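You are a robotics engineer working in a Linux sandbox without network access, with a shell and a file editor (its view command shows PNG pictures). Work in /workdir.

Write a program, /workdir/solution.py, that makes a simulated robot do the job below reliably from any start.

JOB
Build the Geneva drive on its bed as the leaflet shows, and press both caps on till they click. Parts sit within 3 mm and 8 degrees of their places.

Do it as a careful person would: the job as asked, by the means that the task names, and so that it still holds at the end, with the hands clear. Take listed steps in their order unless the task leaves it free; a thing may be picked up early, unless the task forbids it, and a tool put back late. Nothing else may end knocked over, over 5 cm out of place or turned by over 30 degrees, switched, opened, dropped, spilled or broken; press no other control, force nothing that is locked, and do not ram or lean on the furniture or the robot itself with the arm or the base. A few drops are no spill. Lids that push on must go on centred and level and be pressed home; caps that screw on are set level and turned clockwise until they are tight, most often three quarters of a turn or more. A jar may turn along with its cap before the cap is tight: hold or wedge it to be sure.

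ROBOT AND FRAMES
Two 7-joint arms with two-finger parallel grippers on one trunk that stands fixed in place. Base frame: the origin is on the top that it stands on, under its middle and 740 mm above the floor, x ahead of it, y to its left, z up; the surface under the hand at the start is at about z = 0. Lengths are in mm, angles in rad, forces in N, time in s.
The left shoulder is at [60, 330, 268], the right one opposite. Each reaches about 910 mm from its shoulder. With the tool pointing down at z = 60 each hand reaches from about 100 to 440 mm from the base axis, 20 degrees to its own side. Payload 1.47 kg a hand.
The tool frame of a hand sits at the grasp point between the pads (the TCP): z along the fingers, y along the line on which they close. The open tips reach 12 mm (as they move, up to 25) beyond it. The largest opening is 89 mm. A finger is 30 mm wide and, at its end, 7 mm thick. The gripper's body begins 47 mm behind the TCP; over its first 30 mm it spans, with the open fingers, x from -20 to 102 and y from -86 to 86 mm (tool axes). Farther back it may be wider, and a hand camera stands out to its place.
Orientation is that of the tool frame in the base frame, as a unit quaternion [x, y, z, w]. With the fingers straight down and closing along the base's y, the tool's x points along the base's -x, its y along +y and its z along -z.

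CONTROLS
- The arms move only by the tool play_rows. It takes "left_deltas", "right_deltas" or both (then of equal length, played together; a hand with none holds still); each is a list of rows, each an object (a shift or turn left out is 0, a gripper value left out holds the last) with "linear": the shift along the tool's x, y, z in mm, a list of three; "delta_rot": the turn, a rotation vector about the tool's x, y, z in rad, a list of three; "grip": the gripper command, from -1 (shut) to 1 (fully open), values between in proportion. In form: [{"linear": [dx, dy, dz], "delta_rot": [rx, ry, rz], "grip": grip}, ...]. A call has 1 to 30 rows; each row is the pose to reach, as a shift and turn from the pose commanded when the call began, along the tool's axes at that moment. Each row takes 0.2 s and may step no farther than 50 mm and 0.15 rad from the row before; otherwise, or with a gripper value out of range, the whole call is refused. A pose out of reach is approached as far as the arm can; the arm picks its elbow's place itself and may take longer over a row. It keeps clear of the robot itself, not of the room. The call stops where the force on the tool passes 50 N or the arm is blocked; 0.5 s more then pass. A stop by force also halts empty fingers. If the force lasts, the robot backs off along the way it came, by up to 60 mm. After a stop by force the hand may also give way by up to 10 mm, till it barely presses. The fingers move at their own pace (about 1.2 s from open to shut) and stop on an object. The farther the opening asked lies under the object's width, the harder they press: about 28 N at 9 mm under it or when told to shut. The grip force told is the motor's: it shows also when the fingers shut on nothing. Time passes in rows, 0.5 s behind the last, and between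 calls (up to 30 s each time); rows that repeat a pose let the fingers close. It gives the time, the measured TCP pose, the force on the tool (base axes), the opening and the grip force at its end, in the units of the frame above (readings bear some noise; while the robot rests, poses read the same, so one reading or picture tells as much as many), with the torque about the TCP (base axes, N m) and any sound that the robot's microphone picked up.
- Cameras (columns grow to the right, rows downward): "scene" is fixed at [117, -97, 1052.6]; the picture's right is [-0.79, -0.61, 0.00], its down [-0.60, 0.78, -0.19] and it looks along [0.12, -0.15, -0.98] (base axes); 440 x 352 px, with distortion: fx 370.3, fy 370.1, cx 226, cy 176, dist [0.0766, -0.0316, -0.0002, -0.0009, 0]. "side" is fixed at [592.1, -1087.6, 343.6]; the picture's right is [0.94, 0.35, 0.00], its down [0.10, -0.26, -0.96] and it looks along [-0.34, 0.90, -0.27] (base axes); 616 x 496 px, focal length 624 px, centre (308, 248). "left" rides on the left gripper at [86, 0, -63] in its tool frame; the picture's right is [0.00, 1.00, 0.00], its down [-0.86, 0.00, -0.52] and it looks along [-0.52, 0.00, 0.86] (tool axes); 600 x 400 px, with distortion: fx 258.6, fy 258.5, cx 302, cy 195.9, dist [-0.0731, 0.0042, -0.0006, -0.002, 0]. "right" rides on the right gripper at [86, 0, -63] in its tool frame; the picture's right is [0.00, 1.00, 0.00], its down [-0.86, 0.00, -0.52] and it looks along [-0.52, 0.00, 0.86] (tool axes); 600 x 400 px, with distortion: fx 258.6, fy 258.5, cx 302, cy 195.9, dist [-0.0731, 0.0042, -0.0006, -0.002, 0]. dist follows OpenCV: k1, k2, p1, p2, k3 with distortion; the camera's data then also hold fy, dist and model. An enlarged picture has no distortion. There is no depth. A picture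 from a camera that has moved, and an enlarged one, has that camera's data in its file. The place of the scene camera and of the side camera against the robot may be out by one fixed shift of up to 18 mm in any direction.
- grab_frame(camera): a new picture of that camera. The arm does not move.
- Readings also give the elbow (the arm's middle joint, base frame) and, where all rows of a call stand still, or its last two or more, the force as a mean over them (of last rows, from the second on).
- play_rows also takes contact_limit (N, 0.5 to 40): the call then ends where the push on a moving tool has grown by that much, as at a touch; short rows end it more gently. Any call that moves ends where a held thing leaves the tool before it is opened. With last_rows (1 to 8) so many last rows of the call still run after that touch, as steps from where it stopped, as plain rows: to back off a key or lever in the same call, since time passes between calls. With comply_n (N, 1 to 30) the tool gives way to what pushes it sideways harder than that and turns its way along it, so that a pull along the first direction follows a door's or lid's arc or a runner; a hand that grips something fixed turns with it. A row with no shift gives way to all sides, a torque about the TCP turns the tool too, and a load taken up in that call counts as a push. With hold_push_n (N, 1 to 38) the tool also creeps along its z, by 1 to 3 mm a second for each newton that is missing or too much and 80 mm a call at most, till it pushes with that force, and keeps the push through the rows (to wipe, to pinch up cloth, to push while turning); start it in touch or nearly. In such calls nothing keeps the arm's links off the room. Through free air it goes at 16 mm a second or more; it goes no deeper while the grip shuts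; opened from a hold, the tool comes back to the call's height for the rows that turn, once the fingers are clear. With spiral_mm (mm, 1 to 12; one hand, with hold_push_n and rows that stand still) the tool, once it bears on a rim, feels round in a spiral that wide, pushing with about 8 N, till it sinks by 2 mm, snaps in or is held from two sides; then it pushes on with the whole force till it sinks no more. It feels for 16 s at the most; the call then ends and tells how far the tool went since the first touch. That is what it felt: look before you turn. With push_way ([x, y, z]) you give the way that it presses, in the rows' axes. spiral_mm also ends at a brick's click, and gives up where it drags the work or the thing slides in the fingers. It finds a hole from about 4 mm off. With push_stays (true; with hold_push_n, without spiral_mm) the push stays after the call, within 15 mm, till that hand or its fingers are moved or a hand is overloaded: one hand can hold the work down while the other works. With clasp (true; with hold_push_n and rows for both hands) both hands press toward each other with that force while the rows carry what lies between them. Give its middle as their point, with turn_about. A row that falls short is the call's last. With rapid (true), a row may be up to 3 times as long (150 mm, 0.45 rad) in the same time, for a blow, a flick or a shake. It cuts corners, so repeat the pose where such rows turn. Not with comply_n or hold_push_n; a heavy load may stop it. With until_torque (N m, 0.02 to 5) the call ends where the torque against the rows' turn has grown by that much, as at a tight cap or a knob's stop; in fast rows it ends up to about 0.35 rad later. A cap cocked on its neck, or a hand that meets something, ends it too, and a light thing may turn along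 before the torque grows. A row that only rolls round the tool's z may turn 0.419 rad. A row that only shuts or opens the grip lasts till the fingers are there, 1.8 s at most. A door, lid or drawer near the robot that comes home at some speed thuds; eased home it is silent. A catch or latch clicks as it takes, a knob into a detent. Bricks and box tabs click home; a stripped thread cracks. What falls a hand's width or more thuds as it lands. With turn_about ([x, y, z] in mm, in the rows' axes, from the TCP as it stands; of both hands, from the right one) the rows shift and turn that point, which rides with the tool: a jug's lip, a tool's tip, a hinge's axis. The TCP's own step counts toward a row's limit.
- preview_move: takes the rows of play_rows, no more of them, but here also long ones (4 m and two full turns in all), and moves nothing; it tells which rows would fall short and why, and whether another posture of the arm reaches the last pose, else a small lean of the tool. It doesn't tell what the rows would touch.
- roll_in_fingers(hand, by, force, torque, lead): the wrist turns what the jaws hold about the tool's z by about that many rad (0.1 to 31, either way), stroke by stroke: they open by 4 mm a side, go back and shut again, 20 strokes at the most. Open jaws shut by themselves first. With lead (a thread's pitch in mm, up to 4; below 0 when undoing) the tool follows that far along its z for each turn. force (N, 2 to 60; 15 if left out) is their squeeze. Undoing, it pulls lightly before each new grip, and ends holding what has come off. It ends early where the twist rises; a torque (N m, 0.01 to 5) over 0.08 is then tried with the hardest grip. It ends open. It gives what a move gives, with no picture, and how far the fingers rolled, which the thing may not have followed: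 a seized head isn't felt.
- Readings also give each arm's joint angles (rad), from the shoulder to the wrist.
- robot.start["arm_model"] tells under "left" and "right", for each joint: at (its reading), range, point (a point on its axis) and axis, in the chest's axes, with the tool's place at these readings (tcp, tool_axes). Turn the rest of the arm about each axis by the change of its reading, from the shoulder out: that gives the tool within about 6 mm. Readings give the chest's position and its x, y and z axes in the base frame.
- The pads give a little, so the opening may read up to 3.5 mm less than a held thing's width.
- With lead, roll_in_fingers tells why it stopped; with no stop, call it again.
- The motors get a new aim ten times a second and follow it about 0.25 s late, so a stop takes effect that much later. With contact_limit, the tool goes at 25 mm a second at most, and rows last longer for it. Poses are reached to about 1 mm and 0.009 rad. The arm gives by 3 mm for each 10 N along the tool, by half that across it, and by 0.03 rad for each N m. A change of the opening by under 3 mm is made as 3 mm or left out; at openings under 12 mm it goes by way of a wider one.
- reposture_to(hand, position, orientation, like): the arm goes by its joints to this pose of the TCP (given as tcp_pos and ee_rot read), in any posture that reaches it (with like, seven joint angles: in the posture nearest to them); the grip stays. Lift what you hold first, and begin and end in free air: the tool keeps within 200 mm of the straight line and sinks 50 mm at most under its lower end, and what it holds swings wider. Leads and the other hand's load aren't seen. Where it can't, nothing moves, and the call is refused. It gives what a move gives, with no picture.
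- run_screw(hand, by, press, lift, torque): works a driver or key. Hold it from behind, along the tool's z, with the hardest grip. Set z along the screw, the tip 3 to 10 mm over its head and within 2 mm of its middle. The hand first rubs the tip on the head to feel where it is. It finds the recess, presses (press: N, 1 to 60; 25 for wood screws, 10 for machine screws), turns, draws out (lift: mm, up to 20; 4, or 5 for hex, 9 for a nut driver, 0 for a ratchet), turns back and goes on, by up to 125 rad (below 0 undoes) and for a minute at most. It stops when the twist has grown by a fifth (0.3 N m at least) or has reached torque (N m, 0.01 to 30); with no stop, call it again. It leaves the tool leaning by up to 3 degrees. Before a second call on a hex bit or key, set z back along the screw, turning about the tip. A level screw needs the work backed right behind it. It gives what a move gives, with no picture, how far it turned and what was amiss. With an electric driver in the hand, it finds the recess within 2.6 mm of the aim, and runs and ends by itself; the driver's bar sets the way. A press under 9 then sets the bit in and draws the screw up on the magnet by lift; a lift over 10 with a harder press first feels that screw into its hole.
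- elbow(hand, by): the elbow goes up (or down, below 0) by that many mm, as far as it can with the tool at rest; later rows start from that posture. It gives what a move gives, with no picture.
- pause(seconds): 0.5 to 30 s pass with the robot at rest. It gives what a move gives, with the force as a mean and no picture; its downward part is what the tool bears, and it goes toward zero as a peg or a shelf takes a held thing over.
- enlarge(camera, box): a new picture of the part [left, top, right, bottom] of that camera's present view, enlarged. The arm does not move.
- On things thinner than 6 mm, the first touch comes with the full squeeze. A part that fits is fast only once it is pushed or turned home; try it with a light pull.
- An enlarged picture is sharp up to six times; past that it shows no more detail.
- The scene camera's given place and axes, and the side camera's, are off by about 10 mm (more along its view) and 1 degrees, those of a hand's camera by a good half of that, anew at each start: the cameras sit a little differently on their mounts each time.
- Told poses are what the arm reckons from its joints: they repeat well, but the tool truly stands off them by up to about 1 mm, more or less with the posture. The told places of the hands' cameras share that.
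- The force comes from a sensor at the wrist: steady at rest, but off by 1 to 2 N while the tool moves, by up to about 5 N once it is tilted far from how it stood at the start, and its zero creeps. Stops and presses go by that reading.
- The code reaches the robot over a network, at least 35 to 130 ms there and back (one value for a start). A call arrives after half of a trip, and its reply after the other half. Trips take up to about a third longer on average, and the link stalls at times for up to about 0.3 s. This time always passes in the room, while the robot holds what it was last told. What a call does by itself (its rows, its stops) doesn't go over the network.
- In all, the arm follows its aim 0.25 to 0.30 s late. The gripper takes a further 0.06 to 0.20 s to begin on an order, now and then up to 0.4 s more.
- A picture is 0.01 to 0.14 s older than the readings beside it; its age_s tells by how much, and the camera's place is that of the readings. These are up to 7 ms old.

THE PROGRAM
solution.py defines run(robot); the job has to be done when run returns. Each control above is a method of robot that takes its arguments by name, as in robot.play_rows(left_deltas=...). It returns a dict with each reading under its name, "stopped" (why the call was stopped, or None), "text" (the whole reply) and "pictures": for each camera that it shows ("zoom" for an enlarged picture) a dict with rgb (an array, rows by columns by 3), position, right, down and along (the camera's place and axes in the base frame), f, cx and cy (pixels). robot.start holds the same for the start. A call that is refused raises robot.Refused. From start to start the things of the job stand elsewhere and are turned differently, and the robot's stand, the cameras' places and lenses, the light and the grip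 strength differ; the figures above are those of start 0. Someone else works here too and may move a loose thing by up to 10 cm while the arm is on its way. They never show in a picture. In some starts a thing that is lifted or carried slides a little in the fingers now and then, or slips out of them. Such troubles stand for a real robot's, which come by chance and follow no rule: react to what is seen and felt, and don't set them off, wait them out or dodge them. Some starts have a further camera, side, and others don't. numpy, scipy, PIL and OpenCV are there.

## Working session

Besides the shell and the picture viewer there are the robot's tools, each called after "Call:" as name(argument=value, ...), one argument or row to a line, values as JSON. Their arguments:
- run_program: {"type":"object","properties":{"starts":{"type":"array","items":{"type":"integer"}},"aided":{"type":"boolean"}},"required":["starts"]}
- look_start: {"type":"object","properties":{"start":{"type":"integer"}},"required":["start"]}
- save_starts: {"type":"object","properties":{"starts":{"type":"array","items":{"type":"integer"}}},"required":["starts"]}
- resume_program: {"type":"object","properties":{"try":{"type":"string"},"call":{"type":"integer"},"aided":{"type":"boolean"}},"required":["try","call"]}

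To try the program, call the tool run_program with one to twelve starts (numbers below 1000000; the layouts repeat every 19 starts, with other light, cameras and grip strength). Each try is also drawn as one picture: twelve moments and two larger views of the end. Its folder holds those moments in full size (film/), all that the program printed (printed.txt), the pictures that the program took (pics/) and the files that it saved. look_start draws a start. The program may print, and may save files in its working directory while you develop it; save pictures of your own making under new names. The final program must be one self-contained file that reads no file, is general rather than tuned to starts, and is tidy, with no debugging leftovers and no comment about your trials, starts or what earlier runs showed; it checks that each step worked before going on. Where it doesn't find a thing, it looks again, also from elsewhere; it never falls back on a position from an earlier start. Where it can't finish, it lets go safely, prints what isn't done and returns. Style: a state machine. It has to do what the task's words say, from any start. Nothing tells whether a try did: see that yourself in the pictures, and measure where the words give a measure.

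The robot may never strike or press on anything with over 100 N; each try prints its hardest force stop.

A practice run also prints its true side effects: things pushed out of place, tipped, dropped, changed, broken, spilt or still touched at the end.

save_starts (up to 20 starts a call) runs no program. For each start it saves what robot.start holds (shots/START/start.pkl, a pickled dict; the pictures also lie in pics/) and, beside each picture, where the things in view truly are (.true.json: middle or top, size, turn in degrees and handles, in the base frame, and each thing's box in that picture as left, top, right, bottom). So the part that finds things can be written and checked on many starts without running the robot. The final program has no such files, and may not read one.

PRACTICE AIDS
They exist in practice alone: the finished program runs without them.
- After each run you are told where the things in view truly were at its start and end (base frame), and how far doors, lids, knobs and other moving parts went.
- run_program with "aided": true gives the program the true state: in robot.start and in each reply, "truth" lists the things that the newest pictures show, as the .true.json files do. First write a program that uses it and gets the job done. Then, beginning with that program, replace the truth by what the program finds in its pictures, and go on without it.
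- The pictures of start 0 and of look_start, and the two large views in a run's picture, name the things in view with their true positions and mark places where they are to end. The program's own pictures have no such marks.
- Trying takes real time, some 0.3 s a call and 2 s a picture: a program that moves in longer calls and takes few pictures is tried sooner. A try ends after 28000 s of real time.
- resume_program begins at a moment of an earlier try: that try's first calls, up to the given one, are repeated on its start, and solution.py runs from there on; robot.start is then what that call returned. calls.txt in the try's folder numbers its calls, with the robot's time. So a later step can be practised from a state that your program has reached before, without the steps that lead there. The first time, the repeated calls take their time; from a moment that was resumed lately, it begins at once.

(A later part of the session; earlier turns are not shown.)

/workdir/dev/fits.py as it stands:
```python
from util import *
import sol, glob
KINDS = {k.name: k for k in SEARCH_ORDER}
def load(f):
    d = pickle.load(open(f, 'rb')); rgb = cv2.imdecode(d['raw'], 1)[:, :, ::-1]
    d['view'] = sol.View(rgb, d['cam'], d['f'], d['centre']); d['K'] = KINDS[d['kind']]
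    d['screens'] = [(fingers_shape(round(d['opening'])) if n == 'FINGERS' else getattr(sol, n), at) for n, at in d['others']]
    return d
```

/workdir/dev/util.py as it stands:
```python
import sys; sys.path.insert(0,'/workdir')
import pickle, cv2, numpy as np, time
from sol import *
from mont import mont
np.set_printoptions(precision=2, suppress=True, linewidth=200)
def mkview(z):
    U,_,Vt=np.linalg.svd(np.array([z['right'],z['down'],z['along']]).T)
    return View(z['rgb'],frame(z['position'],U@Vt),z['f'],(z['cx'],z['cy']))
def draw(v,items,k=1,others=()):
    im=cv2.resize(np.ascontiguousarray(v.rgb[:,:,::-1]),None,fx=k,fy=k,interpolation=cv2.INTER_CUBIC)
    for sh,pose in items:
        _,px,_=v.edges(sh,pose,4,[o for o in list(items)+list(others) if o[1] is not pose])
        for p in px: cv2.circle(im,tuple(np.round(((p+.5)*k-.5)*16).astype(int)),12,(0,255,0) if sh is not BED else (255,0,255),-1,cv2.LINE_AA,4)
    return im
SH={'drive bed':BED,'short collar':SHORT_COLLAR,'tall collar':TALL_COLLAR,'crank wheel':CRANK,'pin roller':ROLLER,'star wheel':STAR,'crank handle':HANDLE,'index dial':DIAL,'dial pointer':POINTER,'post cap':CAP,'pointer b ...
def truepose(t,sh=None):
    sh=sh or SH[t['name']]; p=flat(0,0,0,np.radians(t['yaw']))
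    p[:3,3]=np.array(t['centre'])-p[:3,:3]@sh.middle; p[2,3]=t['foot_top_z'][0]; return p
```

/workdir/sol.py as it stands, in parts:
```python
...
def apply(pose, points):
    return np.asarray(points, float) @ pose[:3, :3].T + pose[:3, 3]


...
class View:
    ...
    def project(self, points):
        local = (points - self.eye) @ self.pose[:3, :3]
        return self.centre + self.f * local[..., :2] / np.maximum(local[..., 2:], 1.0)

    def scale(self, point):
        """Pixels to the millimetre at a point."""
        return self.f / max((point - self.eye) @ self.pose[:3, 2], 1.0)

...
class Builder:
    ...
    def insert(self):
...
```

Call:
run_program(
  starts=[2,3,5,6,8,9,10,11,12,13,14,15],
  aided=true,
)

```text
start 2: the program ran to its end; ended at 487 s after 373 calls; force stops 0; side effects: none; picture: runs/021_start2/film.png
truly, at the start (base frame, mm): drive bed middle [330.0, -248.0, 38.0], turned 129.0 degrees; short collar middle [158.0, -332.0, 4.0], turned -101.0 degrees; tall collar middle [540.0, -550.0, 9.0], turned 115.0 degrees; crank wheel middle [124.0, 183.0, 22.0], turned 121.0 degrees; pin roller middle [223.0, -104.0, 5.0], turned 69.0 degrees; star wheel middle [594.0, -340.0, 17.0], turned -160.0 degrees; crank handle middle [166.0, -90.0, 20.0], turned 28.0 degrees; index dial middle [581.0, -175.0, 5.0], turned -44.0 degrees; dial pointer middle [434.0, -41.0, 34.0], turned -22.0 degrees; post cap middle [521.0, -437.0, 8.0], turned -168.0 degrees; post cap middle [385.0, -438.0, 8.0], turned 22.0 degrees; pointer block middle [433.0, -40.0, 11.0], turned -22.0 degrees; leaflet middle [567.0, 63.0, 133.0], turned -47.0 degrees
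truly, at the end (base frame, mm): drive bed middle [330.0, -248.0, 38.0], turned 129.0 degrees; short collar middle [363.0, -288.0, 19.0], turned -89.0 degrees; tall collar middle [319.0, -233.0, 24.0], turned 151.0 degrees; crank wheel middle [363.0, -288.0, 45.0], turned -50.0 degrees; pin roller middle [386.0, -315.0, 36.0], turned 0.0 degrees; star wheel middle [320.0, -234.0, 49.0], turned -111.0 degrees; crank handle middle [372.0, -299.0, 76.0], turned -50.0 degrees; index dial middle [320.0, -233.0, 61.0], turned -51.0 degrees; dial pointer middle [287.0, -193.0, 41.0], turned 129.0 degrees; post cap middle [319.0, -234.0, 74.0], turned -125.0 degrees; post cap middle [363.0, -288.0, 74.0], turned 0.0 degrees
GRASP (crank wheel): it is not where it was
The Geneva drive is built.

start 3: the program ran to its end; ended at 435 s after 348 calls; force stops 0; side effects: none; picture: runs/021_start3/film.png
truly, at the start (base frame, mm): drive bed middle [357.0, -209.0, 38.0], turned -45.0 degrees; short collar middle [238.0, 141.0, 4.0], turned 98.0 degrees; tall collar middle [237.0, -307.0, 9.0], turned -94.0 degrees; crank wheel middle [100.0, -154.0, 22.0], turned -145.0 degrees; pin roller middle [92.0, 124.0, 5.0], turned -66.0 degrees; star wheel middle [530.0, -321.0, 17.0], turned -45.0 degrees; crank handle middle [191.0, -234.0, 20.0], turned -23.0 degrees; index dial middle [254.0, -18.0, 5.0], turned -128.0 degrees; dial pointer middle [356.0, -3.0, 33.0], turned -30.0 degrees; post cap middle [411.0, -91.0, 8.0], turned -1.0 degrees; post cap middle [415.0, -537.0, 8.0], turned 176.0 degrees; leaflet middle [584.0, 12.0, 133.0], turned -40.0 degrees; pointer block middle [355.0, -2.0, 11.0], turned -30.0 degrees
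truly, at the end (base frame, mm): drive bed middle [357.0, -209.0, 38.0], turned -45.0 degrees; short collar middle [321.0, -172.0, 19.0], turned 39.0 degrees; tall collar middle [370.0, -222.0, 24.0], turned -106.0 degrees; crank wheel middle [320.0, -172.0, 45.0], turned 133.0 degrees; pin roller middle [297.0, -147.0, 36.0], turned -165.0 degrees; star wheel middle [370.0, -222.0, 49.0], turned -45.0 degrees; crank handle middle [311.0, -162.0, 76.0], turned 133.0 degrees; index dial middle [370.0, -221.0, 61.0], turned -166.0 degrees; dial pointer middle [406.0, -258.0, 41.0], turned -45.0 degrees; post cap middle [320.0, -172.0, 74.0], turned -57.0 degrees; post cap middle [370.0, -221.0, 74.0], turned -140.0 degrees
The Geneva drive is built.

start 5: the program ran to its end; ended at 680 s after 589 calls; force stops 0; side effects: none; picture: runs/021_start5/film.png
truly, at the start (base frame, mm): drive bed middle [355.0, -192.0, 38.0], turned -38.0 degrees; short collar middle [132.0, -224.0, 4.0], turned 40.0 degrees; tall collar middle [491.0, -535.0, 9.0], turned -8.0 degrees; crank wheel middle [185.0, 142.0, 22.0], turned 68.0 degrees; pin roller middle [196.0, -121.0, 5.0], turned 161.0 degrees; star wheel middle [590.0, -249.0, 17.0], turned 139.0 degrees; crank handle middle [125.0, 17.0, 20.0], turned 62.0 degrees; index dial middle [413.0, -425.0, 5.0], turned 171.0 degrees; dial pointer middle [271.0, 53.0, 34.0], turned -59.0 degrees; post cap middle [216.0, -236.0, 8.0], turned 35.0 degrees; post cap middle [529.0, -363.0, 8.0], turned 3.0 degrees; leaflet middle [551.0, 66.0, 133.0], turned -43.0 degrees; pointer block middle [271.0, 55.0, 11.0], turned -59.0 degrees
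truly, at the end (base frame, mm): drive bed middle [355.0, -192.0, 38.0], turned -38.0 degrees; short collar middle [314.0, -160.0, 19.0], turned 39.0 degrees; tall collar middle [370.0, -203.0, 24.0], turned 48.0 degrees; crank wheel middle [314.0, -160.0, 45.0], turned 142.0 degrees; pin roller middle [287.0, -139.0, 36.0], turned 60.0 degrees; star wheel middle [369.0, -203.0, 49.0], turned 142.0 degrees; crank handle middle [304.0, -152.0, 76.0], turned 142.0 degrees; index dial middle [370.0, -203.0, 61.0], turned -158.0 degrees; dial pointer middle [411.0, -234.0, 41.0], turned -38.0 degrees; post cap middle [314.0, -160.0, 74.0], turned -67.0 degrees; post cap middle [370.0, -202.0, 84.0], turned -138.0 degrees
GRASP (crank wheel): stopped in row 7 (right hand): the held thing left the tool; the commanded pose is now the measured one
GRASP (cap): stopped in row 7 (right hand): the held thing left the tool; the commanded pose is now the measured one
INSERT (cap): it doesn't go on
INSERT (cap): it doesn't go on
SET_DOWN (cap): there is no place to set it down
INSERT (cap): it doesn't go on
SET_DOWN (cap): there is no place to set it down
SET_DOWN (cap): there is no place to set it down
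INSERT (cap): it doesn't go on
SET_DOWN (cap): there is no place to set it down
SET_DOWN (cap): there is no place to set it down
SET_DOWN (cap): there is no place to set it down
SET_DOWN (cap): there is no place to set it down
Not fitted: cap

start 6: the program ran to its end; ended at 467 s after 356 calls; force stops 0; side effects: none; picture: runs/021_start6/film.png
truly, at the start (base frame, mm): drive bed middle [244.0, -219.0, 38.0], turned -134.0 degrees; short collar middle [407.0, -116.0, 4.0], turned 63.0 degrees; tall collar middle [369.0, -81.0, 9.0], turned 114.0 degrees; crank wheel middle [176.0, 81.0, 22.0], turned -144.0 degrees; pin roller middle [253.0, -62.0, 5.0], turned 45.0 degrees; star wheel middle [508.0, -319.0, 17.0], turned 52.0 degrees; crank handle middle [102.0, -110.0, 20.0], turned 147.0 degrees; index dial middle [332.0, -428.0, 5.0], turned 52.0 degrees; dial pointer middle [318.0, -16.0, 34.0], turned -40.0 degrees; post cap middle [455.0, -527.0, 8.0], turned 133.0 degrees; post cap middle [458.0, -93.0, 8.0], turned 44.0 degrees; leaflet middle [592.0, 1.0, 133.0], turned -47.0 degrees; pointer block middle [317.0, -15.0, 11.0], turned -40.0 degrees
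truly, at the end (base frame, mm): drive bed middle [244.0, -219.0, 38.0], turned -134.0 degrees; short collar middle [280.0, -182.0, 19.0], turned 92.0 degrees; tall collar middle [231.0, -232.0, 24.0], turned 162.0 degrees; crank wheel middle [280.0, -182.0, 45.0], turned 46.0 degrees; pin roller middle [304.0, -157.0, 36.0], turned 32.0 degrees; star wheel middle [231.0, -232.0, 49.0], turned 106.0 degrees; crank handle middle [289.0, -172.0, 76.0], turned 46.0 degrees; index dial middle [231.0, -232.0, 61.0], turned 107.0 degrees; dial pointer middle [195.0, -269.0, 41.0], turned -134.0 degrees; post cap middle [231.0, -232.0, 74.0], turned -167.0 degrees; post cap middle [280.0, -182.0, 74.0], turned 74.0 degrees
The Geneva drive is built.

start 8: the program ran to its end; ended at 487 s after 373 calls; force stops 0; side effects: none; picture: runs/021_start8/film.png
truly, at the start (base frame, mm): drive bed middle [500.0, 5.0, 38.0], turned 0.0 degrees; short collar middle [316.0, -248.0, 4.0], turned -34.0 degrees; tall collar middle [611.0, -129.0, 9.0], turned -39.0 degrees; crank wheel middle [220.0, 83.0, 22.0], turned -155.0 degrees; pin roller middle [290.0, -54.0, 5.0], turned -105.0 degrees; star wheel middle [797.0, -120.0, 17.0], turned -169.0 degrees; crank handle middle [458.0, -199.0, 20.0], turned -88.0 degrees; index dial middle [528.0, 147.0, 5.0], turned 85.0 degrees; dial pointer middle [379.0, 144.0, 33.0], turned 13.0 degrees; post cap middle [456.0, -117.0, 8.0], turned -11.0 degrees; post cap middle [685.0, 103.0, 8.0], turned -164.0 degrees; pointer block middle [378.0, 144.0, 11.0], turned 13.0 degrees; leaflet middle [596.0, 324.0, 133.0], turned 7.0 degrees
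truly, at the end (base frame, mm): drive bed middle [500.0, 5.0, 38.0], turned 0.0 degrees; short collar middle [448.0, 5.0, 19.0], turned -2.0 degrees; tall collar middle [518.0, 5.0, 24.0], turned -25.0 degrees; crank wheel middle [448.0, 5.0, 45.0], turned -179.0 degrees; pin roller middle [413.0, 4.0, 36.0], turned -159.0 degrees; star wheel middle [518.0, 5.0, 49.0], turned 180.0 degrees; crank handle middle [435.0, 5.0, 76.0], turned -179.0 degrees; index dial middle [518.0, 5.0, 61.0], turned 59.0 degrees; dial pointer middle [570.0, 6.0, 41.0], turned 0.0 degrees; post cap middle [448.0, 5.0, 74.0], turned -27.0 degrees; post cap middle [518.0, 5.0, 74.0], turned 178.0 degrees
The Geneva drive is built.

start 9: the program ran to its end; ended at 484 s after 360 calls; force stops 0; side effects: none; picture: runs/021_start9/film.png
truly, at the start (base frame, mm): drive bed middle [395.0, -155.0, 38.0], turned 38.0 degrees; short collar middle [260.0, -127.0, 4.0], turned 120.0 degrees; tall collar middle [597.0, -317.0, 9.0], turned 60.0 degrees; crank wheel middle [144.0, -83.0, 22.0], turned 101.0 degrees; pin roller middle [232.0, -226.0, 5.0], turned -89.0 degrees; star wheel middle [308.0, -394.0, 17.0], turned 65.0 degrees; crank handle middle [90.0, 115.0, 20.0], turned 73.0 degrees; index dial middle [513.0, -370.0, 5.0], turned 47.0 degrees; dial pointer middle [270.0, 20.0, 34.0], turned -33.0 degrees; post cap middle [433.0, -352.0, 8.0], turned -154.0 degrees; post cap middle [607.0, -483.0, 8.0], turned -145.0 degrees; leaflet middle [523.0, 46.0, 133.0], turned -46.0 degrees; pointer block middle [269.0, 21.0, 11.0], turned -33.0 degrees
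truly, at the end (base frame, mm): drive bed middle [395.0, -155.0, 38.0], turned 38.0 degrees; short collar middle [354.0, -187.0, 19.0], turned 100.0 degrees; tall collar middle [409.0, -144.0, 24.0], turned 83.0 degrees; crank wheel middle [354.0, -187.0, 45.0], turned -141.0 degrees; pin roller middle [327.0, -208.0, 36.0], turned -108.0 degrees; star wheel middle [409.0, -144.0, 49.0], turned 98.0 degrees; crank handle middle [343.0, -196.0, 76.0], turned -141.0 degrees; index dial middle [410.0, -144.0, 61.0], turned 98.0 degrees; dial pointer middle [450.0, -112.0, 41.0], turned 38.0 degrees; post cap middle [354.0, -187.0, 74.0], turned -124.0 degrees; post cap middle [409.0, -144.0, 74.0], turned -114.0 degrees
The Geneva drive is built.

start 10: the program ran to its end; ended at 473 s after 352 calls; force stops 0; side effects: none; picture: runs/021_start10/film.png
truly, at the start (base frame, mm): drive bed middle [435.0, 172.0, 38.0], turned 70.0 degrees; short collar middle [600.0, 7.0, 4.0], turned -119.0 degrees; tall collar middle [275.0, 165.0, 9.0], turned -76.0 degrees; crank wheel middle [670.0, 187.0, 22.0], turned 83.0 degrees; pin roller middle [740.0, 43.0, 5.0], turned -39.0 degrees; star wheel middle [226.0, 17.0, 17.0], turned 175.0 degrees; crank handle middle [518.0, -35.0, 20.0], turned -93.0 degrees; index dial middle [408.0, -60.0, 5.0], turned 109.0 degrees; dial pointer middle [638.0, -63.0, 34.0], turned -167.0 degrees; post cap middle [223.0, 113.0, 8.0], turned -10.0 degrees; post cap middle [435.0, 2.0, 8.0], turned -62.0 degrees; leaflet middle [564.0, -280.0, 133.0], turned -179.0 degrees; pointer block middle [640.0, -62.0, 11.0], turned -167.0 degrees
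truly, at the end (base frame, mm): drive bed middle [435.0, 172.0, 38.0], turned 70.0 degrees; short collar middle [418.0, 123.0, 19.0], turned -140.0 degrees; tall collar middle [442.0, 189.0, 24.0], turned -95.0 degrees; crank wheel middle [418.0, 123.0, 45.0], turned -109.0 degrees; pin roller middle [406.0, 90.0, 36.0], turned -114.0 degrees; star wheel middle [442.0, 189.0, 49.0], turned -170.0 degrees; crank handle middle [413.0, 110.0, 76.0], turned -109.0 degrees; index dial middle [442.0, 189.0, 61.0], turned 130.0 degrees; dial pointer middle [459.0, 237.0, 41.0], turned 70.0 degrees; post cap middle [418.0, 123.0, 74.0], turned -57.0 degrees; post cap middle [441.0, 189.0, 74.0], turned -44.0 degrees
The Geneva drive is built.

start 11: the program ran to its end; ended at 523 s after 392 calls; force stops 0; side effects: none; picture: runs/021_start11/film.png
truly, at the start (base frame, mm): drive bed middle [583.0, 37.0, 38.0], turned 90.0 degrees; short collar middle [423.0, -135.0, 4.0], turned 56.0 degrees; tall collar middle [726.0, 30.0, 9.0], turned 136.0 degrees; crank wheel middle [271.0, 122.0, 22.0], turned 167.0 degrees; pin roller middle [169.0, -94.0, 5.0], turned 60.0 degrees; star wheel middle [848.0, -32.0, 17.0], turned -142.0 degrees; crank handle middle [370.0, -32.0, 20.0], turned 142.0 degrees; index dial middle [491.0, -125.0, 5.0], turned 153.0 degrees; dial pointer middle [410.0, 107.0, 34.0], turned 29.0 degrees; post cap middle [736.0, -154.0, 8.0], turned -3.0 degrees; post cap middle [474.0, -16.0, 8.0], turned -66.0 degrees; pointer block middle [409.0, 106.0, 11.0], turned 29.0 degrees; leaflet middle [612.0, 282.0, 133.0], turned -5.0 degrees
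truly, at the end (base frame, mm): drive bed middle [583.0, 37.0, 38.0], turned 90.0 degrees; short collar middle [584.0, -15.0, 19.0], turned 72.0 degrees; tall collar middle [583.0, 55.0, 24.0], turned 106.0 degrees; crank wheel middle [584.0, -15.0, 45.0], turned -90.0 degrees; pin roller middle [584.0, -50.0, 36.0], turned 46.0 degrees; star wheel middle [583.0, 55.0, 49.0], turned -88.0 degrees; crank handle middle [583.0, -29.0, 76.0], turned -90.0 degrees; index dial middle [583.0, 55.0, 61.0], turned 151.0 degrees; dial pointer middle [582.0, 106.0, 41.0], turned 90.0 degrees; post cap middle [583.0, -15.0, 74.0], turned 52.0 degrees; post cap middle [583.0, 55.0, 74.0], turned -70.0 degrees
The Geneva drive is built.

start 12: the program ran to its end; ended at 485 s after 394 calls; force stops 0; side effects: none; picture: runs/021_start12/film.png
truly, at the start (base frame, mm): drive bed middle [348.0, -275.0, 38.0], turned -39.0 degrees; short collar middle [177.0, -125.0, 4.0], turned 12.0 degrees; tall collar middle [438.0, -172.0, 9.0], turned -60.0 degrees; crank wheel middle [166.0, 35.0, 22.0], turned 25.0 degrees; pin roller middle [86.0, -215.0, 5.0], turned -117.0 degrees; star wheel middle [585.0, -396.0, 17.0], turned 166.0 degrees; crank handle middle [405.0, -72.0, 20.0], turned 123.0 degrees; index dial middle [381.0, -541.0, 5.0], turned 132.0 degrees; dial pointer middle [292.0, -28.0, 33.0], turned -65.0 degrees; post cap middle [251.0, -379.0, 8.0], turned -178.0 degrees; post cap middle [235.0, -431.0, 8.0], turned 42.0 degrees; leaflet middle [552.0, -7.0, 133.0], turned -46.0 degrees; pointer block middle [291.0, -26.0, 11.0], turned -65.0 degrees
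truly, at the end (base frame, mm): drive bed middle [348.0, -275.0, 38.0], turned -39.0 degrees; short collar middle [307.0, -242.0, 19.0], turned -29.0 degrees; tall collar middle [362.0, -286.0, 24.0], turned -84.0 degrees; crank wheel middle [307.0, -242.0, 45.0], turned 139.0 degrees; pin roller middle [281.0, -219.0, 36.0], turned 121.0 degrees; star wheel middle [361.0, -286.0, 49.0], turned -159.0 degrees; crank handle middle [296.0, -232.0, 76.0], turned 139.0 degrees; index dial middle [362.0, -286.0, 61.0], turned -159.0 degrees; dial pointer middle [402.0, -318.0, 41.0], turned -39.0 degrees; post cap middle [307.0, -242.0, 74.0], turned 165.0 degrees; post cap middle [362.0, -286.0, 74.0], turned 81.0 degrees
The Geneva drive is built.

start 13: the program ran to its end; ended at 472 s after 366 calls; force stops 0; side effects: none; picture: runs/021_start13/film.png
truly, at the start (base frame, mm): drive bed middle [316.0, -228.0, 38.0], turned -44.0 degrees; short collar middle [353.0, -77.0, 4.0], turned 91.0 degrees; tall collar middle [408.0, -411.0, 9.0], turned -27.0 degrees; crank wheel middle [202.0, -347.0, 22.0], turned 51.0 degrees; pin roller middle [245.0, -73.0, 5.0], turned 177.0 degrees; star wheel middle [484.0, -329.0, 17.0], turned -33.0 degrees; crank handle middle [139.0, -98.0, 20.0], turned 143.0 degrees; index dial middle [521.0, -199.0, 5.0], turned 125.0 degrees; dial pointer middle [156.0, 10.0, 34.0], turned -36.0 degrees; post cap middle [443.0, -131.0, 8.0], turned 95.0 degrees; post cap middle [459.0, -448.0, 8.0], turned -37.0 degrees; leaflet middle [517.0, 13.0, 133.0], turned -44.0 degrees; pointer block middle [154.0, 11.0, 11.0], turned -36.0 degrees
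truly, at the end (base frame, mm): drive bed middle [316.0, -228.0, 38.0], turned -44.0 degrees; short collar middle [279.0, -191.0, 19.0], turned 93.0 degrees; tall collar middle [329.0, -241.0, 24.0], turned 6.0 degrees; crank wheel middle [279.0, -192.0, 45.0], turned 136.0 degrees; pin roller middle [254.0, -168.0, 36.0], turned 73.0 degrees; star wheel middle [329.0, -241.0, 49.0], turned 16.0 degrees; crank handle middle [269.0, -182.0, 76.0], turned 136.0 degrees; index dial middle [329.0, -241.0, 61.0], turned 136.0 degrees; dial pointer middle [366.0, -277.0, 41.0], turned -45.0 degrees; post cap middle [279.0, -192.0, 74.0], turned 88.0 degrees; post cap middle [329.0, -241.0, 74.0], turned -10.0 degrees
The Geneva drive is built.

start 14: the program ran to its end; ended at 503 s after 403 calls; force stops 0; side effects: none; picture: runs/021_start14/film.png
truly, at the start (base frame, mm): drive bed middle [330.0, -370.0, 38.0], turned 120.0 degrees; short collar middle [266.0, 134.0, 4.0], turned -169.0 degrees; tall collar middle [561.0, -151.0, 9.0], turned 132.0 degrees; crank wheel middle [-40.0, -214.0, 22.0], turned -51.0 degrees; pin roller middle [326.0, -20.0, 5.0], turned 95.0 degrees; star wheel middle [505.0, -270.0, 17.0], turned -52.0 degrees; crank handle middle [111.0, -17.0, 20.0], turned 168.0 degrees; index dial middle [409.0, -45.0, 5.0], turned 119.0 degrees; dial pointer middle [212.0, 60.0, 33.0], turned -65.0 degrees; post cap middle [261.0, -166.0, 8.0], turned -128.0 degrees; post cap middle [478.0, -449.0, 8.0], turned 127.0 degrees; leaflet middle [518.0, 98.0, 133.0], turned -48.0 degrees; pointer block middle [212.0, 61.0, 11.0], turned -65.0 degrees
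truly, at the end (base frame, mm): drive bed middle [330.0, -370.0, 38.0], turned 120.0 degrees; short collar middle [356.0, -415.0, 19.0], turned 102.0 degrees; tall collar middle [321.0, -355.0, 24.0], turned -123.0 degrees; crank wheel middle [356.0, -415.0, 45.0], turned -59.0 degrees; pin roller middle [374.0, -445.0, 36.0], turned -20.0 degrees; star wheel middle [321.0, -355.0, 49.0], turned -59.0 degrees; crank handle middle [364.0, -428.0, 76.0], turned -59.0 degrees; index dial middle [321.0, -355.0, 61.0], turned 121.0 degrees; dial pointer middle [211.0, 62.0, 32.0], turned -65.0 degrees; post cap middle [261.0, -166.0, 8.0], turned -128.0 degrees; post cap middle [478.0, -449.0, 8.0], turned 127.0 degrees
GRASP (pointer): stopped in row 7 (right hand): the held thing left the tool; the commanded pose is now the measured one
CHOOSE (pointer): there is no way to take it
CHOOSE (pointer): there is no way to take it
CHOOSE (pointer): there is no way to take it
CHOOSE (pointer): there is no way to take it
CHOOSE (pointer): there is no way to take it
CHOOSE (pointer): there is no way to take it
CHOOSE (pointer): there is no way to take it
CHOOSE (pointer): there is no way to take it
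CHOOSE (pointer): there is no way to take it
CHOOSE (pointer): there is no way to take it
Not fitted: pointer, cap, cap

start 15: the program ran to its end; ended at 508 s after 383 calls; force stops 0; side effects: none; picture: runs/021_start15/film.png
truly, at the start (base frame, mm): drive bed middle [418.0, -176.0, 38.0], turned 141.0 degrees; short collar middle [213.0, -67.0, 4.0], turned 154.0 degrees; tall collar middle [653.0, 98.0, 9.0], turned 89.0 degrees; crank wheel middle [63.0, 146.0, 22.0], turned -60.0 degrees; pin roller middle [250.0, -23.0, 5.0], turned -119.0 degrees; star wheel middle [630.0, -97.0, 17.0], turned -106.0 degrees; crank handle middle [32.0, -90.0, 20.0], turned 22.0 degrees; index dial middle [338.0, 75.0, 5.0], turned 89.0 degrees; dial pointer middle [192.0, 145.0, 34.0], turned -19.0 degrees; post cap middle [760.0, 50.0, 8.0], turned -96.0 degrees; post cap middle [764.0, -146.0, 8.0], turned 61.0 degrees; leaflet middle [374.0, 351.0, 133.0], turned 1.0 degrees; pointer block middle [191.0, 146.0, 11.0], turned -19.0 degrees
truly, at the end (base frame, mm): drive bed middle [419.0, -176.0, 38.0], turned 141.0 degrees; short collar middle [459.0, -208.0, 19.0], turned 121.0 degrees; tall collar middle [405.0, -164.0, 24.0], turned 6.0 degrees; crank wheel middle [459.0, -209.0, 45.0], turned -38.0 degrees; pin roller middle [487.0, -230.0, 36.0], turned 148.0 degrees; star wheel middle [404.0, -164.0, 49.0], turned -99.0 degrees; crank handle middle [471.0, -218.0, 76.0], turned -38.0 degrees; index dial middle [404.0, -164.0, 61.0], turned 82.0 degrees; dial pointer middle [364.0, -132.0, 41.0], turned 141.0 degrees; post cap middle [404.0, -165.0, 74.0], turned -151.0 degrees; post cap middle [459.0, -208.0, 74.0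], turned 11.0 degrees
The Geneva drive is built.
```

```bash
cd /workdir
python3 dev/s.py 021 | cut -c1-250 | awk 'NR<=60' | grep -v "no way to take\|no place to set"
```

```text
2 END 487.3 shor(-0.4,0.0,-0.3) tall(-0.4,-0.5,0.1) cran(-0.1,-0.3,-0.3) roll(-0.0,-0.5,1.5) star(-0.1,-0.5,0.0) hand(-0.1,-0.2,0.0) dial(-0.1,0.1,-0.1) poin(-0.4,-0.6,-0.0) cap (-1.2,0.0,1.5) cap (0.3,0.0,1.3)
      152.7 #110 !! Trouble it is not where it was
3 END 434.7 shor(0.1,-0.0,-0.1) tall(-0.2,0.3,0.0) cran(0.1,-0.4,0.7) roll(-0.1,-0.6,1.0) star(-0.0,0.6,1.2) hand(-0.2,0.4,-0.2) dial(0.6,-0.2,0.9) poin(-0.3,0.3,0.7) cap (-0.3,-0.0,1.5) cap (-0.5,0.6,1.5)
5 END 680.1 shor(-1.1,0.1,-0.2) tall(-0.1,0.3,0.2) cran(-0.3,-0.2,0.3) roll(-0.2,0.3,1.6) star(0.1,0.1,1.0) hand(0.7,0.4,-0.5) dial(0.3,-0.1,0.4) poin(-0.3,0.0,0.7) cap (-0.3,0.1,1.6)
      153.9 #112 !! Trouble stopped in row 7 (right hand): the held thing left the tool; the commanded pose is now the measured one
       432.0 #341 !! Trouble stopped in row 7 (right hand): the held thing left the tool; the commanded pose is now the measured one
       499.5 #409 !! Trouble it doesn't go on
       548.3 #460 !! Trouble it doesn't go on
       598.3 #512 !! Trouble it doesn't go on
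       651.6 #569 !! Trouble it doesn't go on
6 END 467.0 shor(-0.2,0.2,-0.2) tall(-0.0,0.0,-0.4) cran(0.3,0.9,-0.3) roll(-0.1,0.2,0.7) star(-0.6,-0.3,-0.1) hand(0.3,0.0,-0.5) dial(0.2,0.2,-0.1) poin(-0.4,-0.3,-0.2) cap (-0.3,-0.1,1.5) cap (0.2,0.4,2.0)
8 END 486.9 shor(-0.2,-0.0,-0.1) tall(0.3,-0.1,0.5) cran(-0.5,-0.1,0.4) roll(-0.1,0.8,1.0) star(0.3,-0.2,0.5) hand(-0.6,-0.2,0.1) dial(-0.0,0.2,0.6) poin(-0.5,-0.4,0.7) cap (-0.7,0.4,1.7) cap (-0.2,0.3,1.7)
9 END 484.0 shor(-0.6,-0.3,0.5) tall(-0.0,-0.3,0.1) cran(-0.0,-1.6,0.7) roll(-1.0,0.6,0.8) star(0.4,0.2,1.5) hand(-0.2,-0.4,0.9) dial(0.0,0.3,0.6) poin(0.0,0.1,1.4) cap (0.1,-0.2,1.6) cap (-0.2,-0.3,2.4)
10 END 472.9 shor(-0.6,-0.4,-0.2) tall(-0.0,-0.6,0.4) cran(-0.4,0.6,-0.2) roll(-0.1,-0.5,1.5) star(0.6,-0.4,0.1) hand(0.1,0.6,0.0) dial(0.2,0.3,0.1) poin(-0.0,0.4,0.6) cap (-0.9,0.6,1.4) cap (1.3,-0.3,1.8)
11 END 522.7 shor(0.0,0.1,0.4) tall(-1.3,0.7,0.6) cran(0.7,0.6,0.8) roll(-1.0,0.2,1.5) star~~(0.6,0.4,1.7) hand(-0.2,0.4,0.8) dial(-0.1,-0.2,0.3) poin(-0.3,-0.3,1.4) cap (0.2,0.2,1.7) cap (-0.4,0.4,1.8)
12 END 485.1 shor(-0.2,0.1,0.3) tall(0.1,0.2,0.2) cran(-0.2,-0.5,-0.2) roll(-0.4,0.1,0.7) star(-0.0,0.4,1.1) hand(0.2,-0.2,0.2) dial(0.4,0.4,0.5) poin(-0.9,0.2,0.6) cap (-0.2,-0.3,1.6) cap (0.1,0.3,1.7)
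13 END 471.5 shor(0.0,0.1,0.2) tall(0.0,0.3,0.1) cran(-0.0,0.1,1.1) roll(-0.7,0.1,1.3) star(0.0,0.4,1.0) hand(-0.4,0.2,-0.4) dial(0.2,0.1,0.2) poin(-0.1,-0.1,0.7) cap (-0.1,0.1,1.9) cap (-0.1,0.4,1.8)
14 END 502.8 shor(0.0,0.5,-0.3) tall(-0.2,-0.1,0.2) cran(-0.0,0.2,-0.4) roll(0.0,-0.2,1.0) star(-0.1,-0.0,1.2) hand(-0.2,0.2,-0.4) dial(0.4,0.0,0.3)
      359.7 #267 !! Trouble stopped in row 7 (right hand): the held thing left the tool; the commanded pose is now the measured one
       366.9 #276 stock78 pointer MISSING [([211.0, 62.0, 32.0], 6)]
       381.0 #289 stock79 pointer MISSING [([211.0, 62.0, 32.0], 6)]
       393.7 #297 stock80 pointer MISSING [([211.0, 62.0, 32.0], 6)]
       398.5 #303 stock81 pointer MISSING [([211.0, 62.0, 32.0], 6)]
       404.4 #309 stock82 pointer MISSING [([211.0, 62.0, 32.0], 6)]
       412.3 #316 stock83 pointer MISSING [([211.0, 62.0, 32.0], 6)]
       424.8 #324 stock84 pointer MISSING [([211.0, 62.0, 32.0], 6)]
15 END 508.4 shor(-0.9,0.2,0.3) tall(-1.3,0.5,0.3) cran(-1.1,0.5,0.5) roll(-0.1,0.5,0.9) star(-0.5,-0.6,1.1) hand(-0.0,0.9,0.2) dial(0.5,-0.1,0.5) poin(0.1,-0.0,0.9) cap (-0.5,-0.3,1.5) cap (-0.1,0.3,1.8)
```

```bash
cd /workdir; grep -n "left the tool" runs/021_start5/log.txt runs/021_start14/log.txt runs/018_start*/log.txt runs/015*/log.txt | grep play | sed -e 's/  */ /g' | cut -c1-260; awk '/left the tool/{c++} c>=3{print; n++} n>22{exit}' runs/021_start5/log.txt | sed -e 's/  */ /g' | cut -c1-190; echo; awk '/left the tool/{c++} c>=1{print; n++} n>12{exit}' runs/021_start14/log.txt | sed -e 's/  */ /g' | cut -c1-190
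```

```text
runs/021_start5/log.txt:106: 153.9 #112 play r 7 [ -0. -0. -88.] p [184.3 140.5 126.1] F [-0.2 -0.7 -0.7] T [ 7. -1. 1.] o 13.7 stopped in row 7 (right hand): the held thing left the tool 
runs/021_start5/log.txt:363: 432.0 #341 play r 8 [ 0. 0. -108.1] p [ 528.6 -363.3 114.2] F [-0.1 -0.1 -0.1] T [ 1. 0. -1.] o 9.5 stopped in row 7 (right hand): the held thing left the tool 
runs/021_start14/log.txt:282: 359.7 #267 play r 10 [ -0. -0.1 -100.1] p [219.9 43.5 119.9] F [ 0. -0.7 -0.9] T [9. 1. 0.] o 2.1 stopped in row 7 (right hand): the held thing left the tool 
runs/018_start1/log.txt:202: 284.7 #204 play r 8 [ -0.1 -0.1 -88.3] p [ 620.3 -369. 122.6] F [0. 0.1 0.4] T [-1. 1. 1.] o 18.5 stopped in row 8 (right hand): the held thing left the tool 
runs/018_start4/log.txt:249: 308.3 #237 play l 9 [ 91.6 -133.4 -11.4] p [359.4 -32.6 124.5] F [ 0. -0.5 0.1] T [8. 0. 0.] o 21.6 stopped in row 6 (left hand): the held thing left the tool {'heard': 'thud', 'stops so far': '1, the hardest at 63 N'} 
runs/015_start10/log.txt:143: 202.8 #118 play l 14 [-307.2 50.4 -69.9] p [418.6 87.6 128.9] F [ 0.1 0. -0.1] T [0. 1. 0.] o 2.1 stopped in row 13 (left hand): the held thing left the tool {'heard': 'thud'} 
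 432.0 #341 play r 8 [ 0. 0. -108.1] p [ 528.6 -363.3 114.2] F [-0.1 -0.1 -0.1] T [ 1. 0. -1.] o 9.5 stopped in row 7 (right hand): the held thing left the tool 
 432.0 #341 !! Trouble stopped in row 7 (right hand): the held thing left the tool; the commanded pose is now the measured one
 432.0 #341 RECOVER cap 
 434.1 #342 paus r 0 {'seconds': 1.5} p [ 528.3 -363.4 113.9] F [-0. -0.1 -0.4] T [ 2. -2. -2.] o 9.5 
 435.5 #343 play r 2 [0. 0. 0.] p [ 528.3 -363.4 113.9] F [-0. -0.1 -0.4] T [ 0. -4. -1.] o 30.5 
 436.7 #344 play r 3 [ 0. 0. -19.2] p [ 528.2 -363.4 133.2] F [-0.3 -0.1 -0.6] T [ 0. -4. -1.] o 30.5 
 436.7 #344 RELOCATE cap 
 438.4 #346 play r 5 [ 84.4 6.7 -86. ] p [ 612.8 -370.1 219.5] F [ 0. -0.2 -0.4] T [ 2. 0. -1.] o 88.8 
 438.4 #350 stock97 cap [-0.6 0. -0.5] 0.0 tilt 180
 438.4 #350 CHOOSE cap 
 438.4 #350 APPROACH cap right pick [420.3 -9.7 0. ] place [334.1 -0.1]
 441.7 #352 play r 6 [-134.2 8.1 83.7] p [ 477.7 -368. 136.2] F [ 0.4 -0.1 0.1] T [0. 4. 0.] o 88.8 
 441.7 #353 fit98 cap 0.77 moved [ 0.1 -0.5 -0. ] [0. 0. 0.9] err [-0.5 -0.4 -0.5] 0.0 tilt 180 0.1s
 441.7 #353 GRASP cap 
 443.2 #354 play r 1 [1.1 1.2 0.4] p [ 479. -369.6 135.4] F [ 0.1 -0.4 -0.6] T [ 5. 2. -1.] o 30.5 
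 448.2 #356 play r 8 [ -0.6 -0.7 107.7] {'contact_limit': 5} p [ 478. -368.9 27.9] F [ 0. -0.2 -0.1] T [2. 0. 0.] o 30.5 
 448.2 #357 fit99 cap 0.47 moved [-1.3 0.3 0. ] [ 0. 0. -2.] err [-1.8 -0.1 -0.5] 0.0 tilt 180 0.1s
 449.1 #358 play r 1 [-0.7 0.4 0.2] p [ 477.9 -369. 27.8] F [0.4 0. 0. ] T [0. 6. 0.] o 30.5 
 450.5 #359 play r 2 [0. 0. 0.] p [ 477.8 -369. 27.8] F [ 0.1 -0.1 -0.1] T [2. 3. 0.] o 19.9 
 452.7 #360 play r 8 [ -0. -0. -108.1] p [ 477.5 -369.2 135.6] F [ 0.1 -0.1 -0.6] T [ 1. 2. -1.] o 19.9 
 452.7 #360 CARRY cap 
 455.0 #362 play r 8 [-146.9 -132.4 -9.5] p [ 370.3 -204.1 145.6] F [ 0.2 -0.3 -0.4] T [3. 1. 0.] o 19.9 
 455.0 #363 fit100 cap 0.66 moved [0.1 0.1 0.6] [-0.3 1.3 0.8] err [-1.2 -1.3 0.9] 0.0 tilt 180 0.1s

 359.7 #267 play r 10 [ -0. -0.1 -100.1] p [219.9 43.5 119.9] F [ 0. -0.7 -0.9] T [9. 1. 0.] o 2.1 stopped in row 7 (right hand): the held thing left the tool 
 359.7 #267 !! Trouble stopped in row 7 (right hand): the held thing left the tool; the commanded pose is now the measured one
 359.7 #267 RECOVER pointer 
 361.8 #268 paus r 0 {'seconds': 1.5} p [219.9 43.6 119.8] F [ 0.1 -0.3 -0.4] T [3. 0. 1.] o 2.1 
 363.2 #269 play r 2 [-0. 0. 0.] p [220. 43.6 119.8] F [ 0.1 -0.3 -0.4] T [4. 4. 0.] o 23.1 
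 364.2 #270 play r 2 [ -0. -0. -13.3] p [220. 43.1 132.8] F [ 0.4 -0.3 -0.4] T [5. 7. 0.] o 23.1 
 364.2 #270 RELOCATE pointer 
 366.9 #272 play r 10 [ 56.1 63.5 -87. ] p [253.1 122.5 219.8] F [ 0.3 -0.6 -0.2] T [9. 5. 2.] o 88.9 
 366.9 #276 stock78 pointer MISSING [([211.0, 62.0, 32.0], 6)]
 366.9 #276 SURVEY pointer 
 373.6 #278 play r 20 [-318.6 426.6 -291.7] p [ 519.9 -338. 510.5] F [ 0.2 -0.3 0.1] T [3. 3. 1.] o 88.9 
 377.8 #279 play r 18 [-451.2 420.7 -1.9] p [ 61.3 -750.2 509.5] F [-0.1 -0.3 -0.1] T [4. 0. 2.] o 88.9 
 381.0 #280 repo r 0 p [ 60.5 -749.2 510.1] F [-0.2 -0.2 -0.4] T [ 3. -3. 1.] o 88.9 
```

```bash
cd /workdir; cat dev/m.py; python3 - <<'E'
import sys; sys.path.insert(0,'dev')
from fits import *
ims=[]
for n in (92,93,98,99,100,103):
    try:
        d=pickle.load(open(f'runs/021_start5/fit{n:03d}.pkl','rb')); im=cv2.imdecode(d['raw'],1); cv2.putText(im,f"{n} {d['kind']} {d['state']}",(5,22),0,.75,(255,255,0),2); ims.append(im)
    except Exception as e: print(n,e)
a=cv2.imread('runs/021_start14/fit078.jpg'); print(a.shape)
ims=ims[:5]+[cv2.resize(a[250:550,375:825],(600,400))]
cv2.imwrite('v/m.jpg',np.vstack([np.hstack(ims[i:i+2]) for i in (0,2,4)]))
E
grep -n "fit9[0-6] " runs/021_start5/log.txt | cut -c1-150
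```

```text
# montage: python3 dev/m.py rundir n1 n2 ... -> v/m.jpg
import sys, cv2, numpy as np, glob
d = sys.argv[1]
if not d.startswith('runs'): d = glob.glob(f'runs/{d}*')[0]
ims = [cv2.resize(cv2.imread(f'{d}/fit{int(n):03d}.jpg'), (600, 400)) for n in sys.argv[2:]]
c = 2 if len(ims) <= 4 else 3
while len(ims) % c: ims.append(np.zeros_like(ims[0]))
cv2.imwrite('v/m.jpg', np.vstack([np.hstack(ims[i:i + c]) for i in range(0, len(ims), c)]))
(800, 1200, 3)
331: 396.4 #313   fit90 cap 0.78 moved [-0.1 -0.1  0.6] [0.1 0.7 0.6] err [-0.6  0.2  0.1] 0.0 tilt 0 0.1s
332: 396.4 #314   fit91 bed 0.87 moved [ 0.2 -1.   0. ] [ 0.  0. -0.] err [ 0.6 -0.9  1.5] 0.1 tilt 0 0.1s
336: 399.1 #318   fit92 cap 0.67 moved [ 0.  -0.1 -0.3] [ 0.  -0.  -0.2] err [-1.2  0.5  0.2] 0.0 tilt 1 0.1s
337: 399.1 #319   fit93 bed 0.87 moved [-0.1  0.1  0. ] [ 0.  0. -0.] err [ 0.5 -0.9  1.5] 0.1 tilt 0 0.1s
341: 403.9 #322   fit94 cap 0.56 moved [ 0.4  0.4 -0.3] [ 1.8  3.3 -0.1] err [-1.1 -0.1 -0.5] 0.0 tilt 7 0.1s
356: 421.2 #334   fit95 cap 0.85 moved [ 0.2  1.6 -0. ] [-0.   0.   0.8] err [-0.1 -0.6 -0.5] 0.0 tilt 0 0.1s
360: 427.8 #338   fit96 cap 0.73 moved [-0.3  0.2  0. ] [ 0.  0. -5.] err [-0.4 -0.4 -0.5] 0.0 tilt 0 0.1sTraceback (most recent call last):
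  File "<stdin>", line 10, in <module>
    return _nx.concatenate(arrs, 1, dtype=dtype, casting=casting)
           ~~~~~~~~~~~~~~~^^^^^^^^^^^^^^^^^^^^^^^^^^^^^^^^^^^^^^^
ValueError: all the input array dimensions except for the concatenation axis must match exactly, but along dimension 0, the array at index 0 has size 396 and the array at index 1 has size 400
```

View /workdir/v/m.jpg

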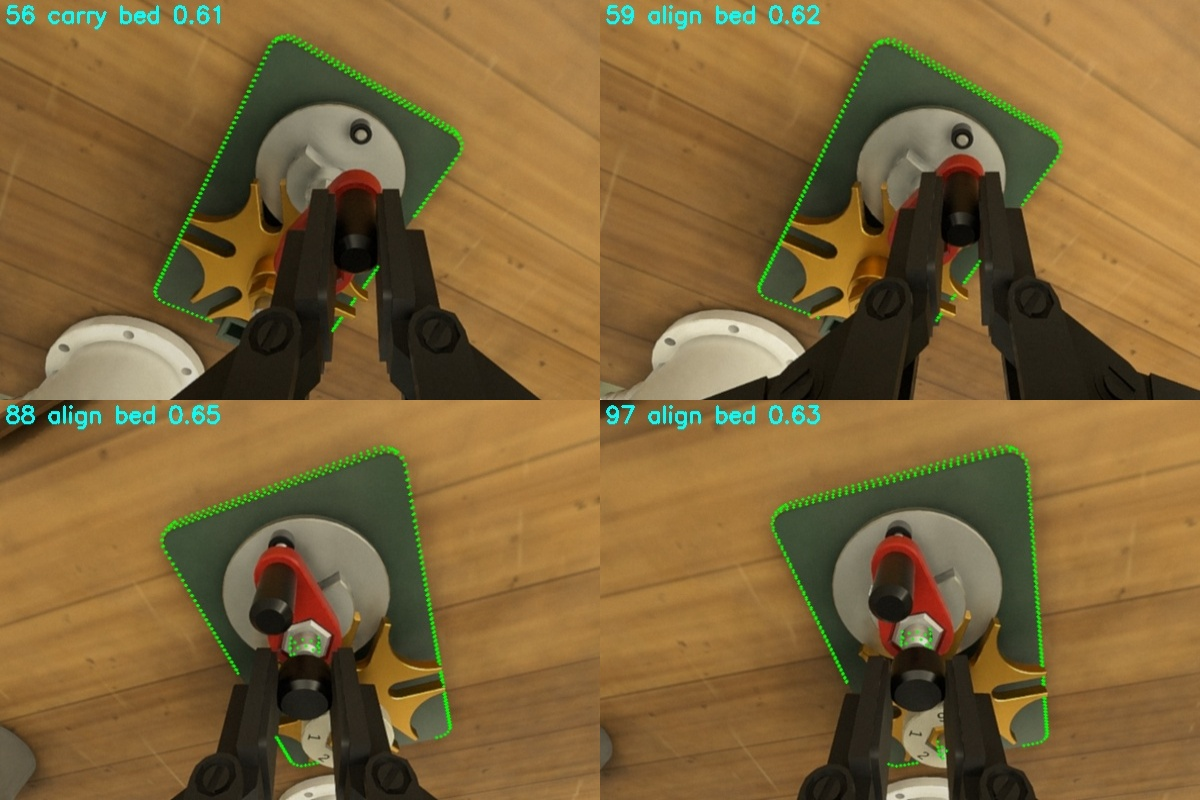

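```bash
cd /workdir; python3 - <<'E'
import sys; sys.path.insert(0,'dev')
from fits import *
ims=[]
for n in (95,96,98,99,100):
    d=pickle.load(open(f'runs/021_start5/fit{n:03d}.pkl','rb')); im=cv2.resize(cv2.imdecode(d['raw'],1),(600,400)); cv2.putText(im,f"{n} {d['kind']} {d['state']}",(5,22),0,.75,(255,255,0),2); ims.append(im)
a=cv2.imread('runs/021_start14/fit078.jpg')
ims.append(cv2.resize(a[250:550,375:825],(600,400)))
cv2.imwrite('v/m.jpg',np.vstack([np.hstack(ims[i:i+2]) for i in (0,2,4)]))
E
```

```text
(no output)
```

View /workdir/v/m.jpg

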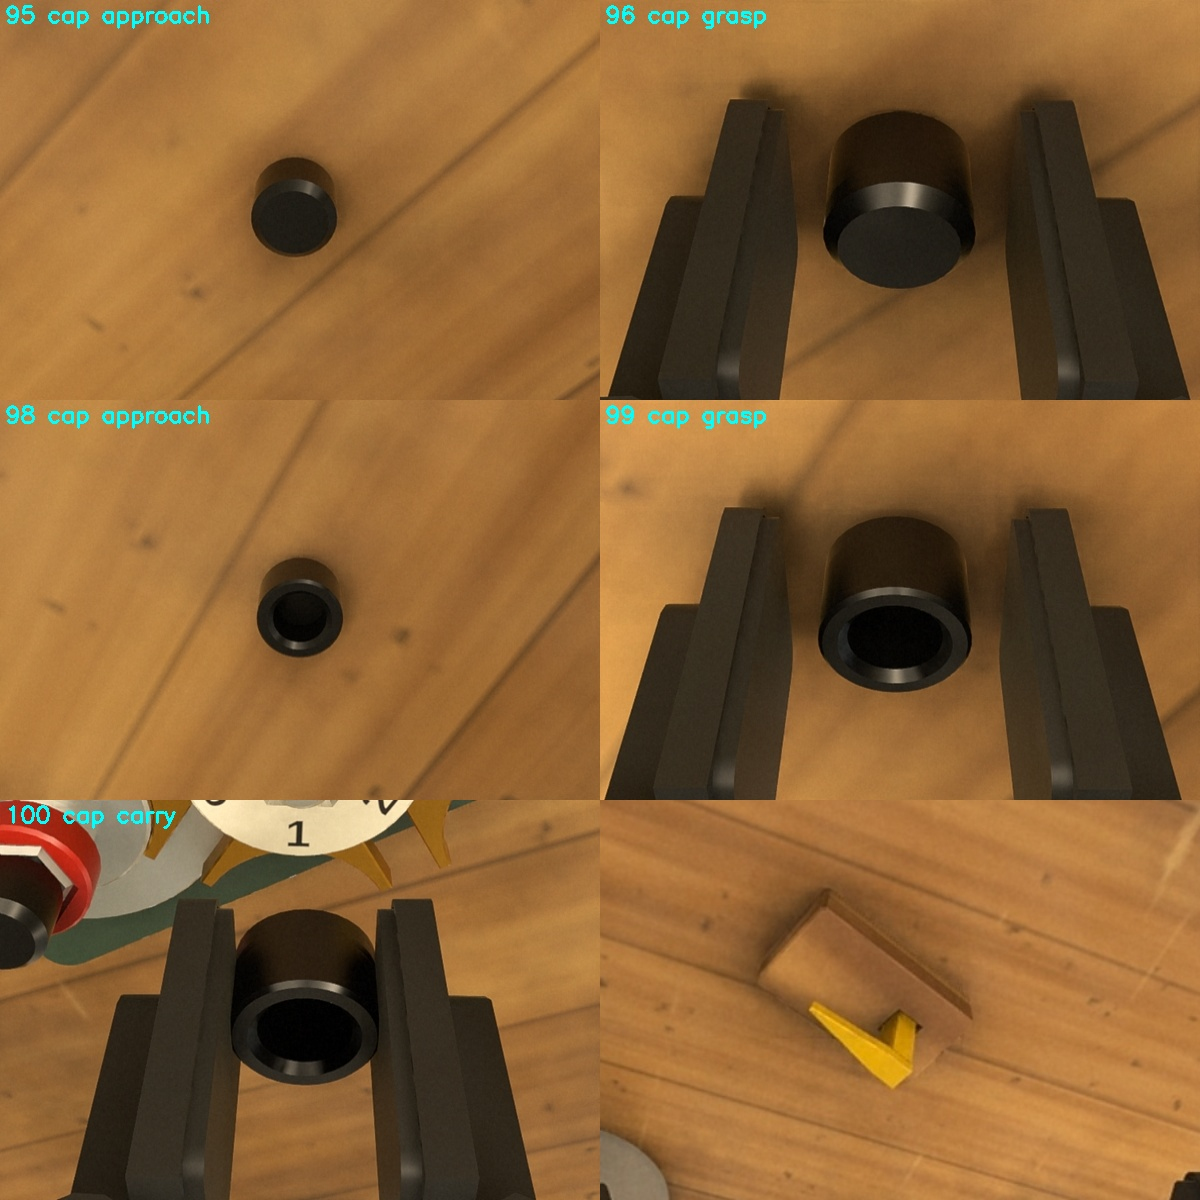

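```bash
cd /workdir
python3 - <<'E'
import sys; sys.path.insert(0,'dev')
from fits import *
import collections
S=collections.defaultdict(list); tiles=collections.defaultdict(list)
for dd in sorted(glob.glob('runs/021_*')):
    seen=set()
    for f in sorted(glob.glob(dd+'/fit*.pkl')):
        d=pickle.load(open(f,'rb'))
        if d['state'] not in('approach','calibrate') or d['kind'] in seen: continue
        if d['kind']=='tall collar' and 'short collar' in seen and len(seen)==2 and 'skip' not in seen: seen.add('skip'); continue
        seen.add(d['kind']); d=load(f); v=d['view']; K=d['K']
        c=v.project(apply(d['pose'],K.shape.middle)); r=int(K.shape.radius*v.scale(d['pose'][:3,3])*1.15)
        M=np.array([[45/r,0,45-c[0]*45/r],[0,45/r,45-c[1]*45/r]]); tiles[d['kind']].append(cv2.warpAffine(cv2.GaussianBlur(np.ascontiguousarray(v.rgb[:,:,::-1]),(0,0),r/90),M,(90,90)))
cv2.imwrite('v/m.jpg',np.vstack([np.hstack((t+[np.zeros((90,90,3),np.uint8)]*12)[:12]) for t in tiles.values()]))
E
```

```text
(no output)
```

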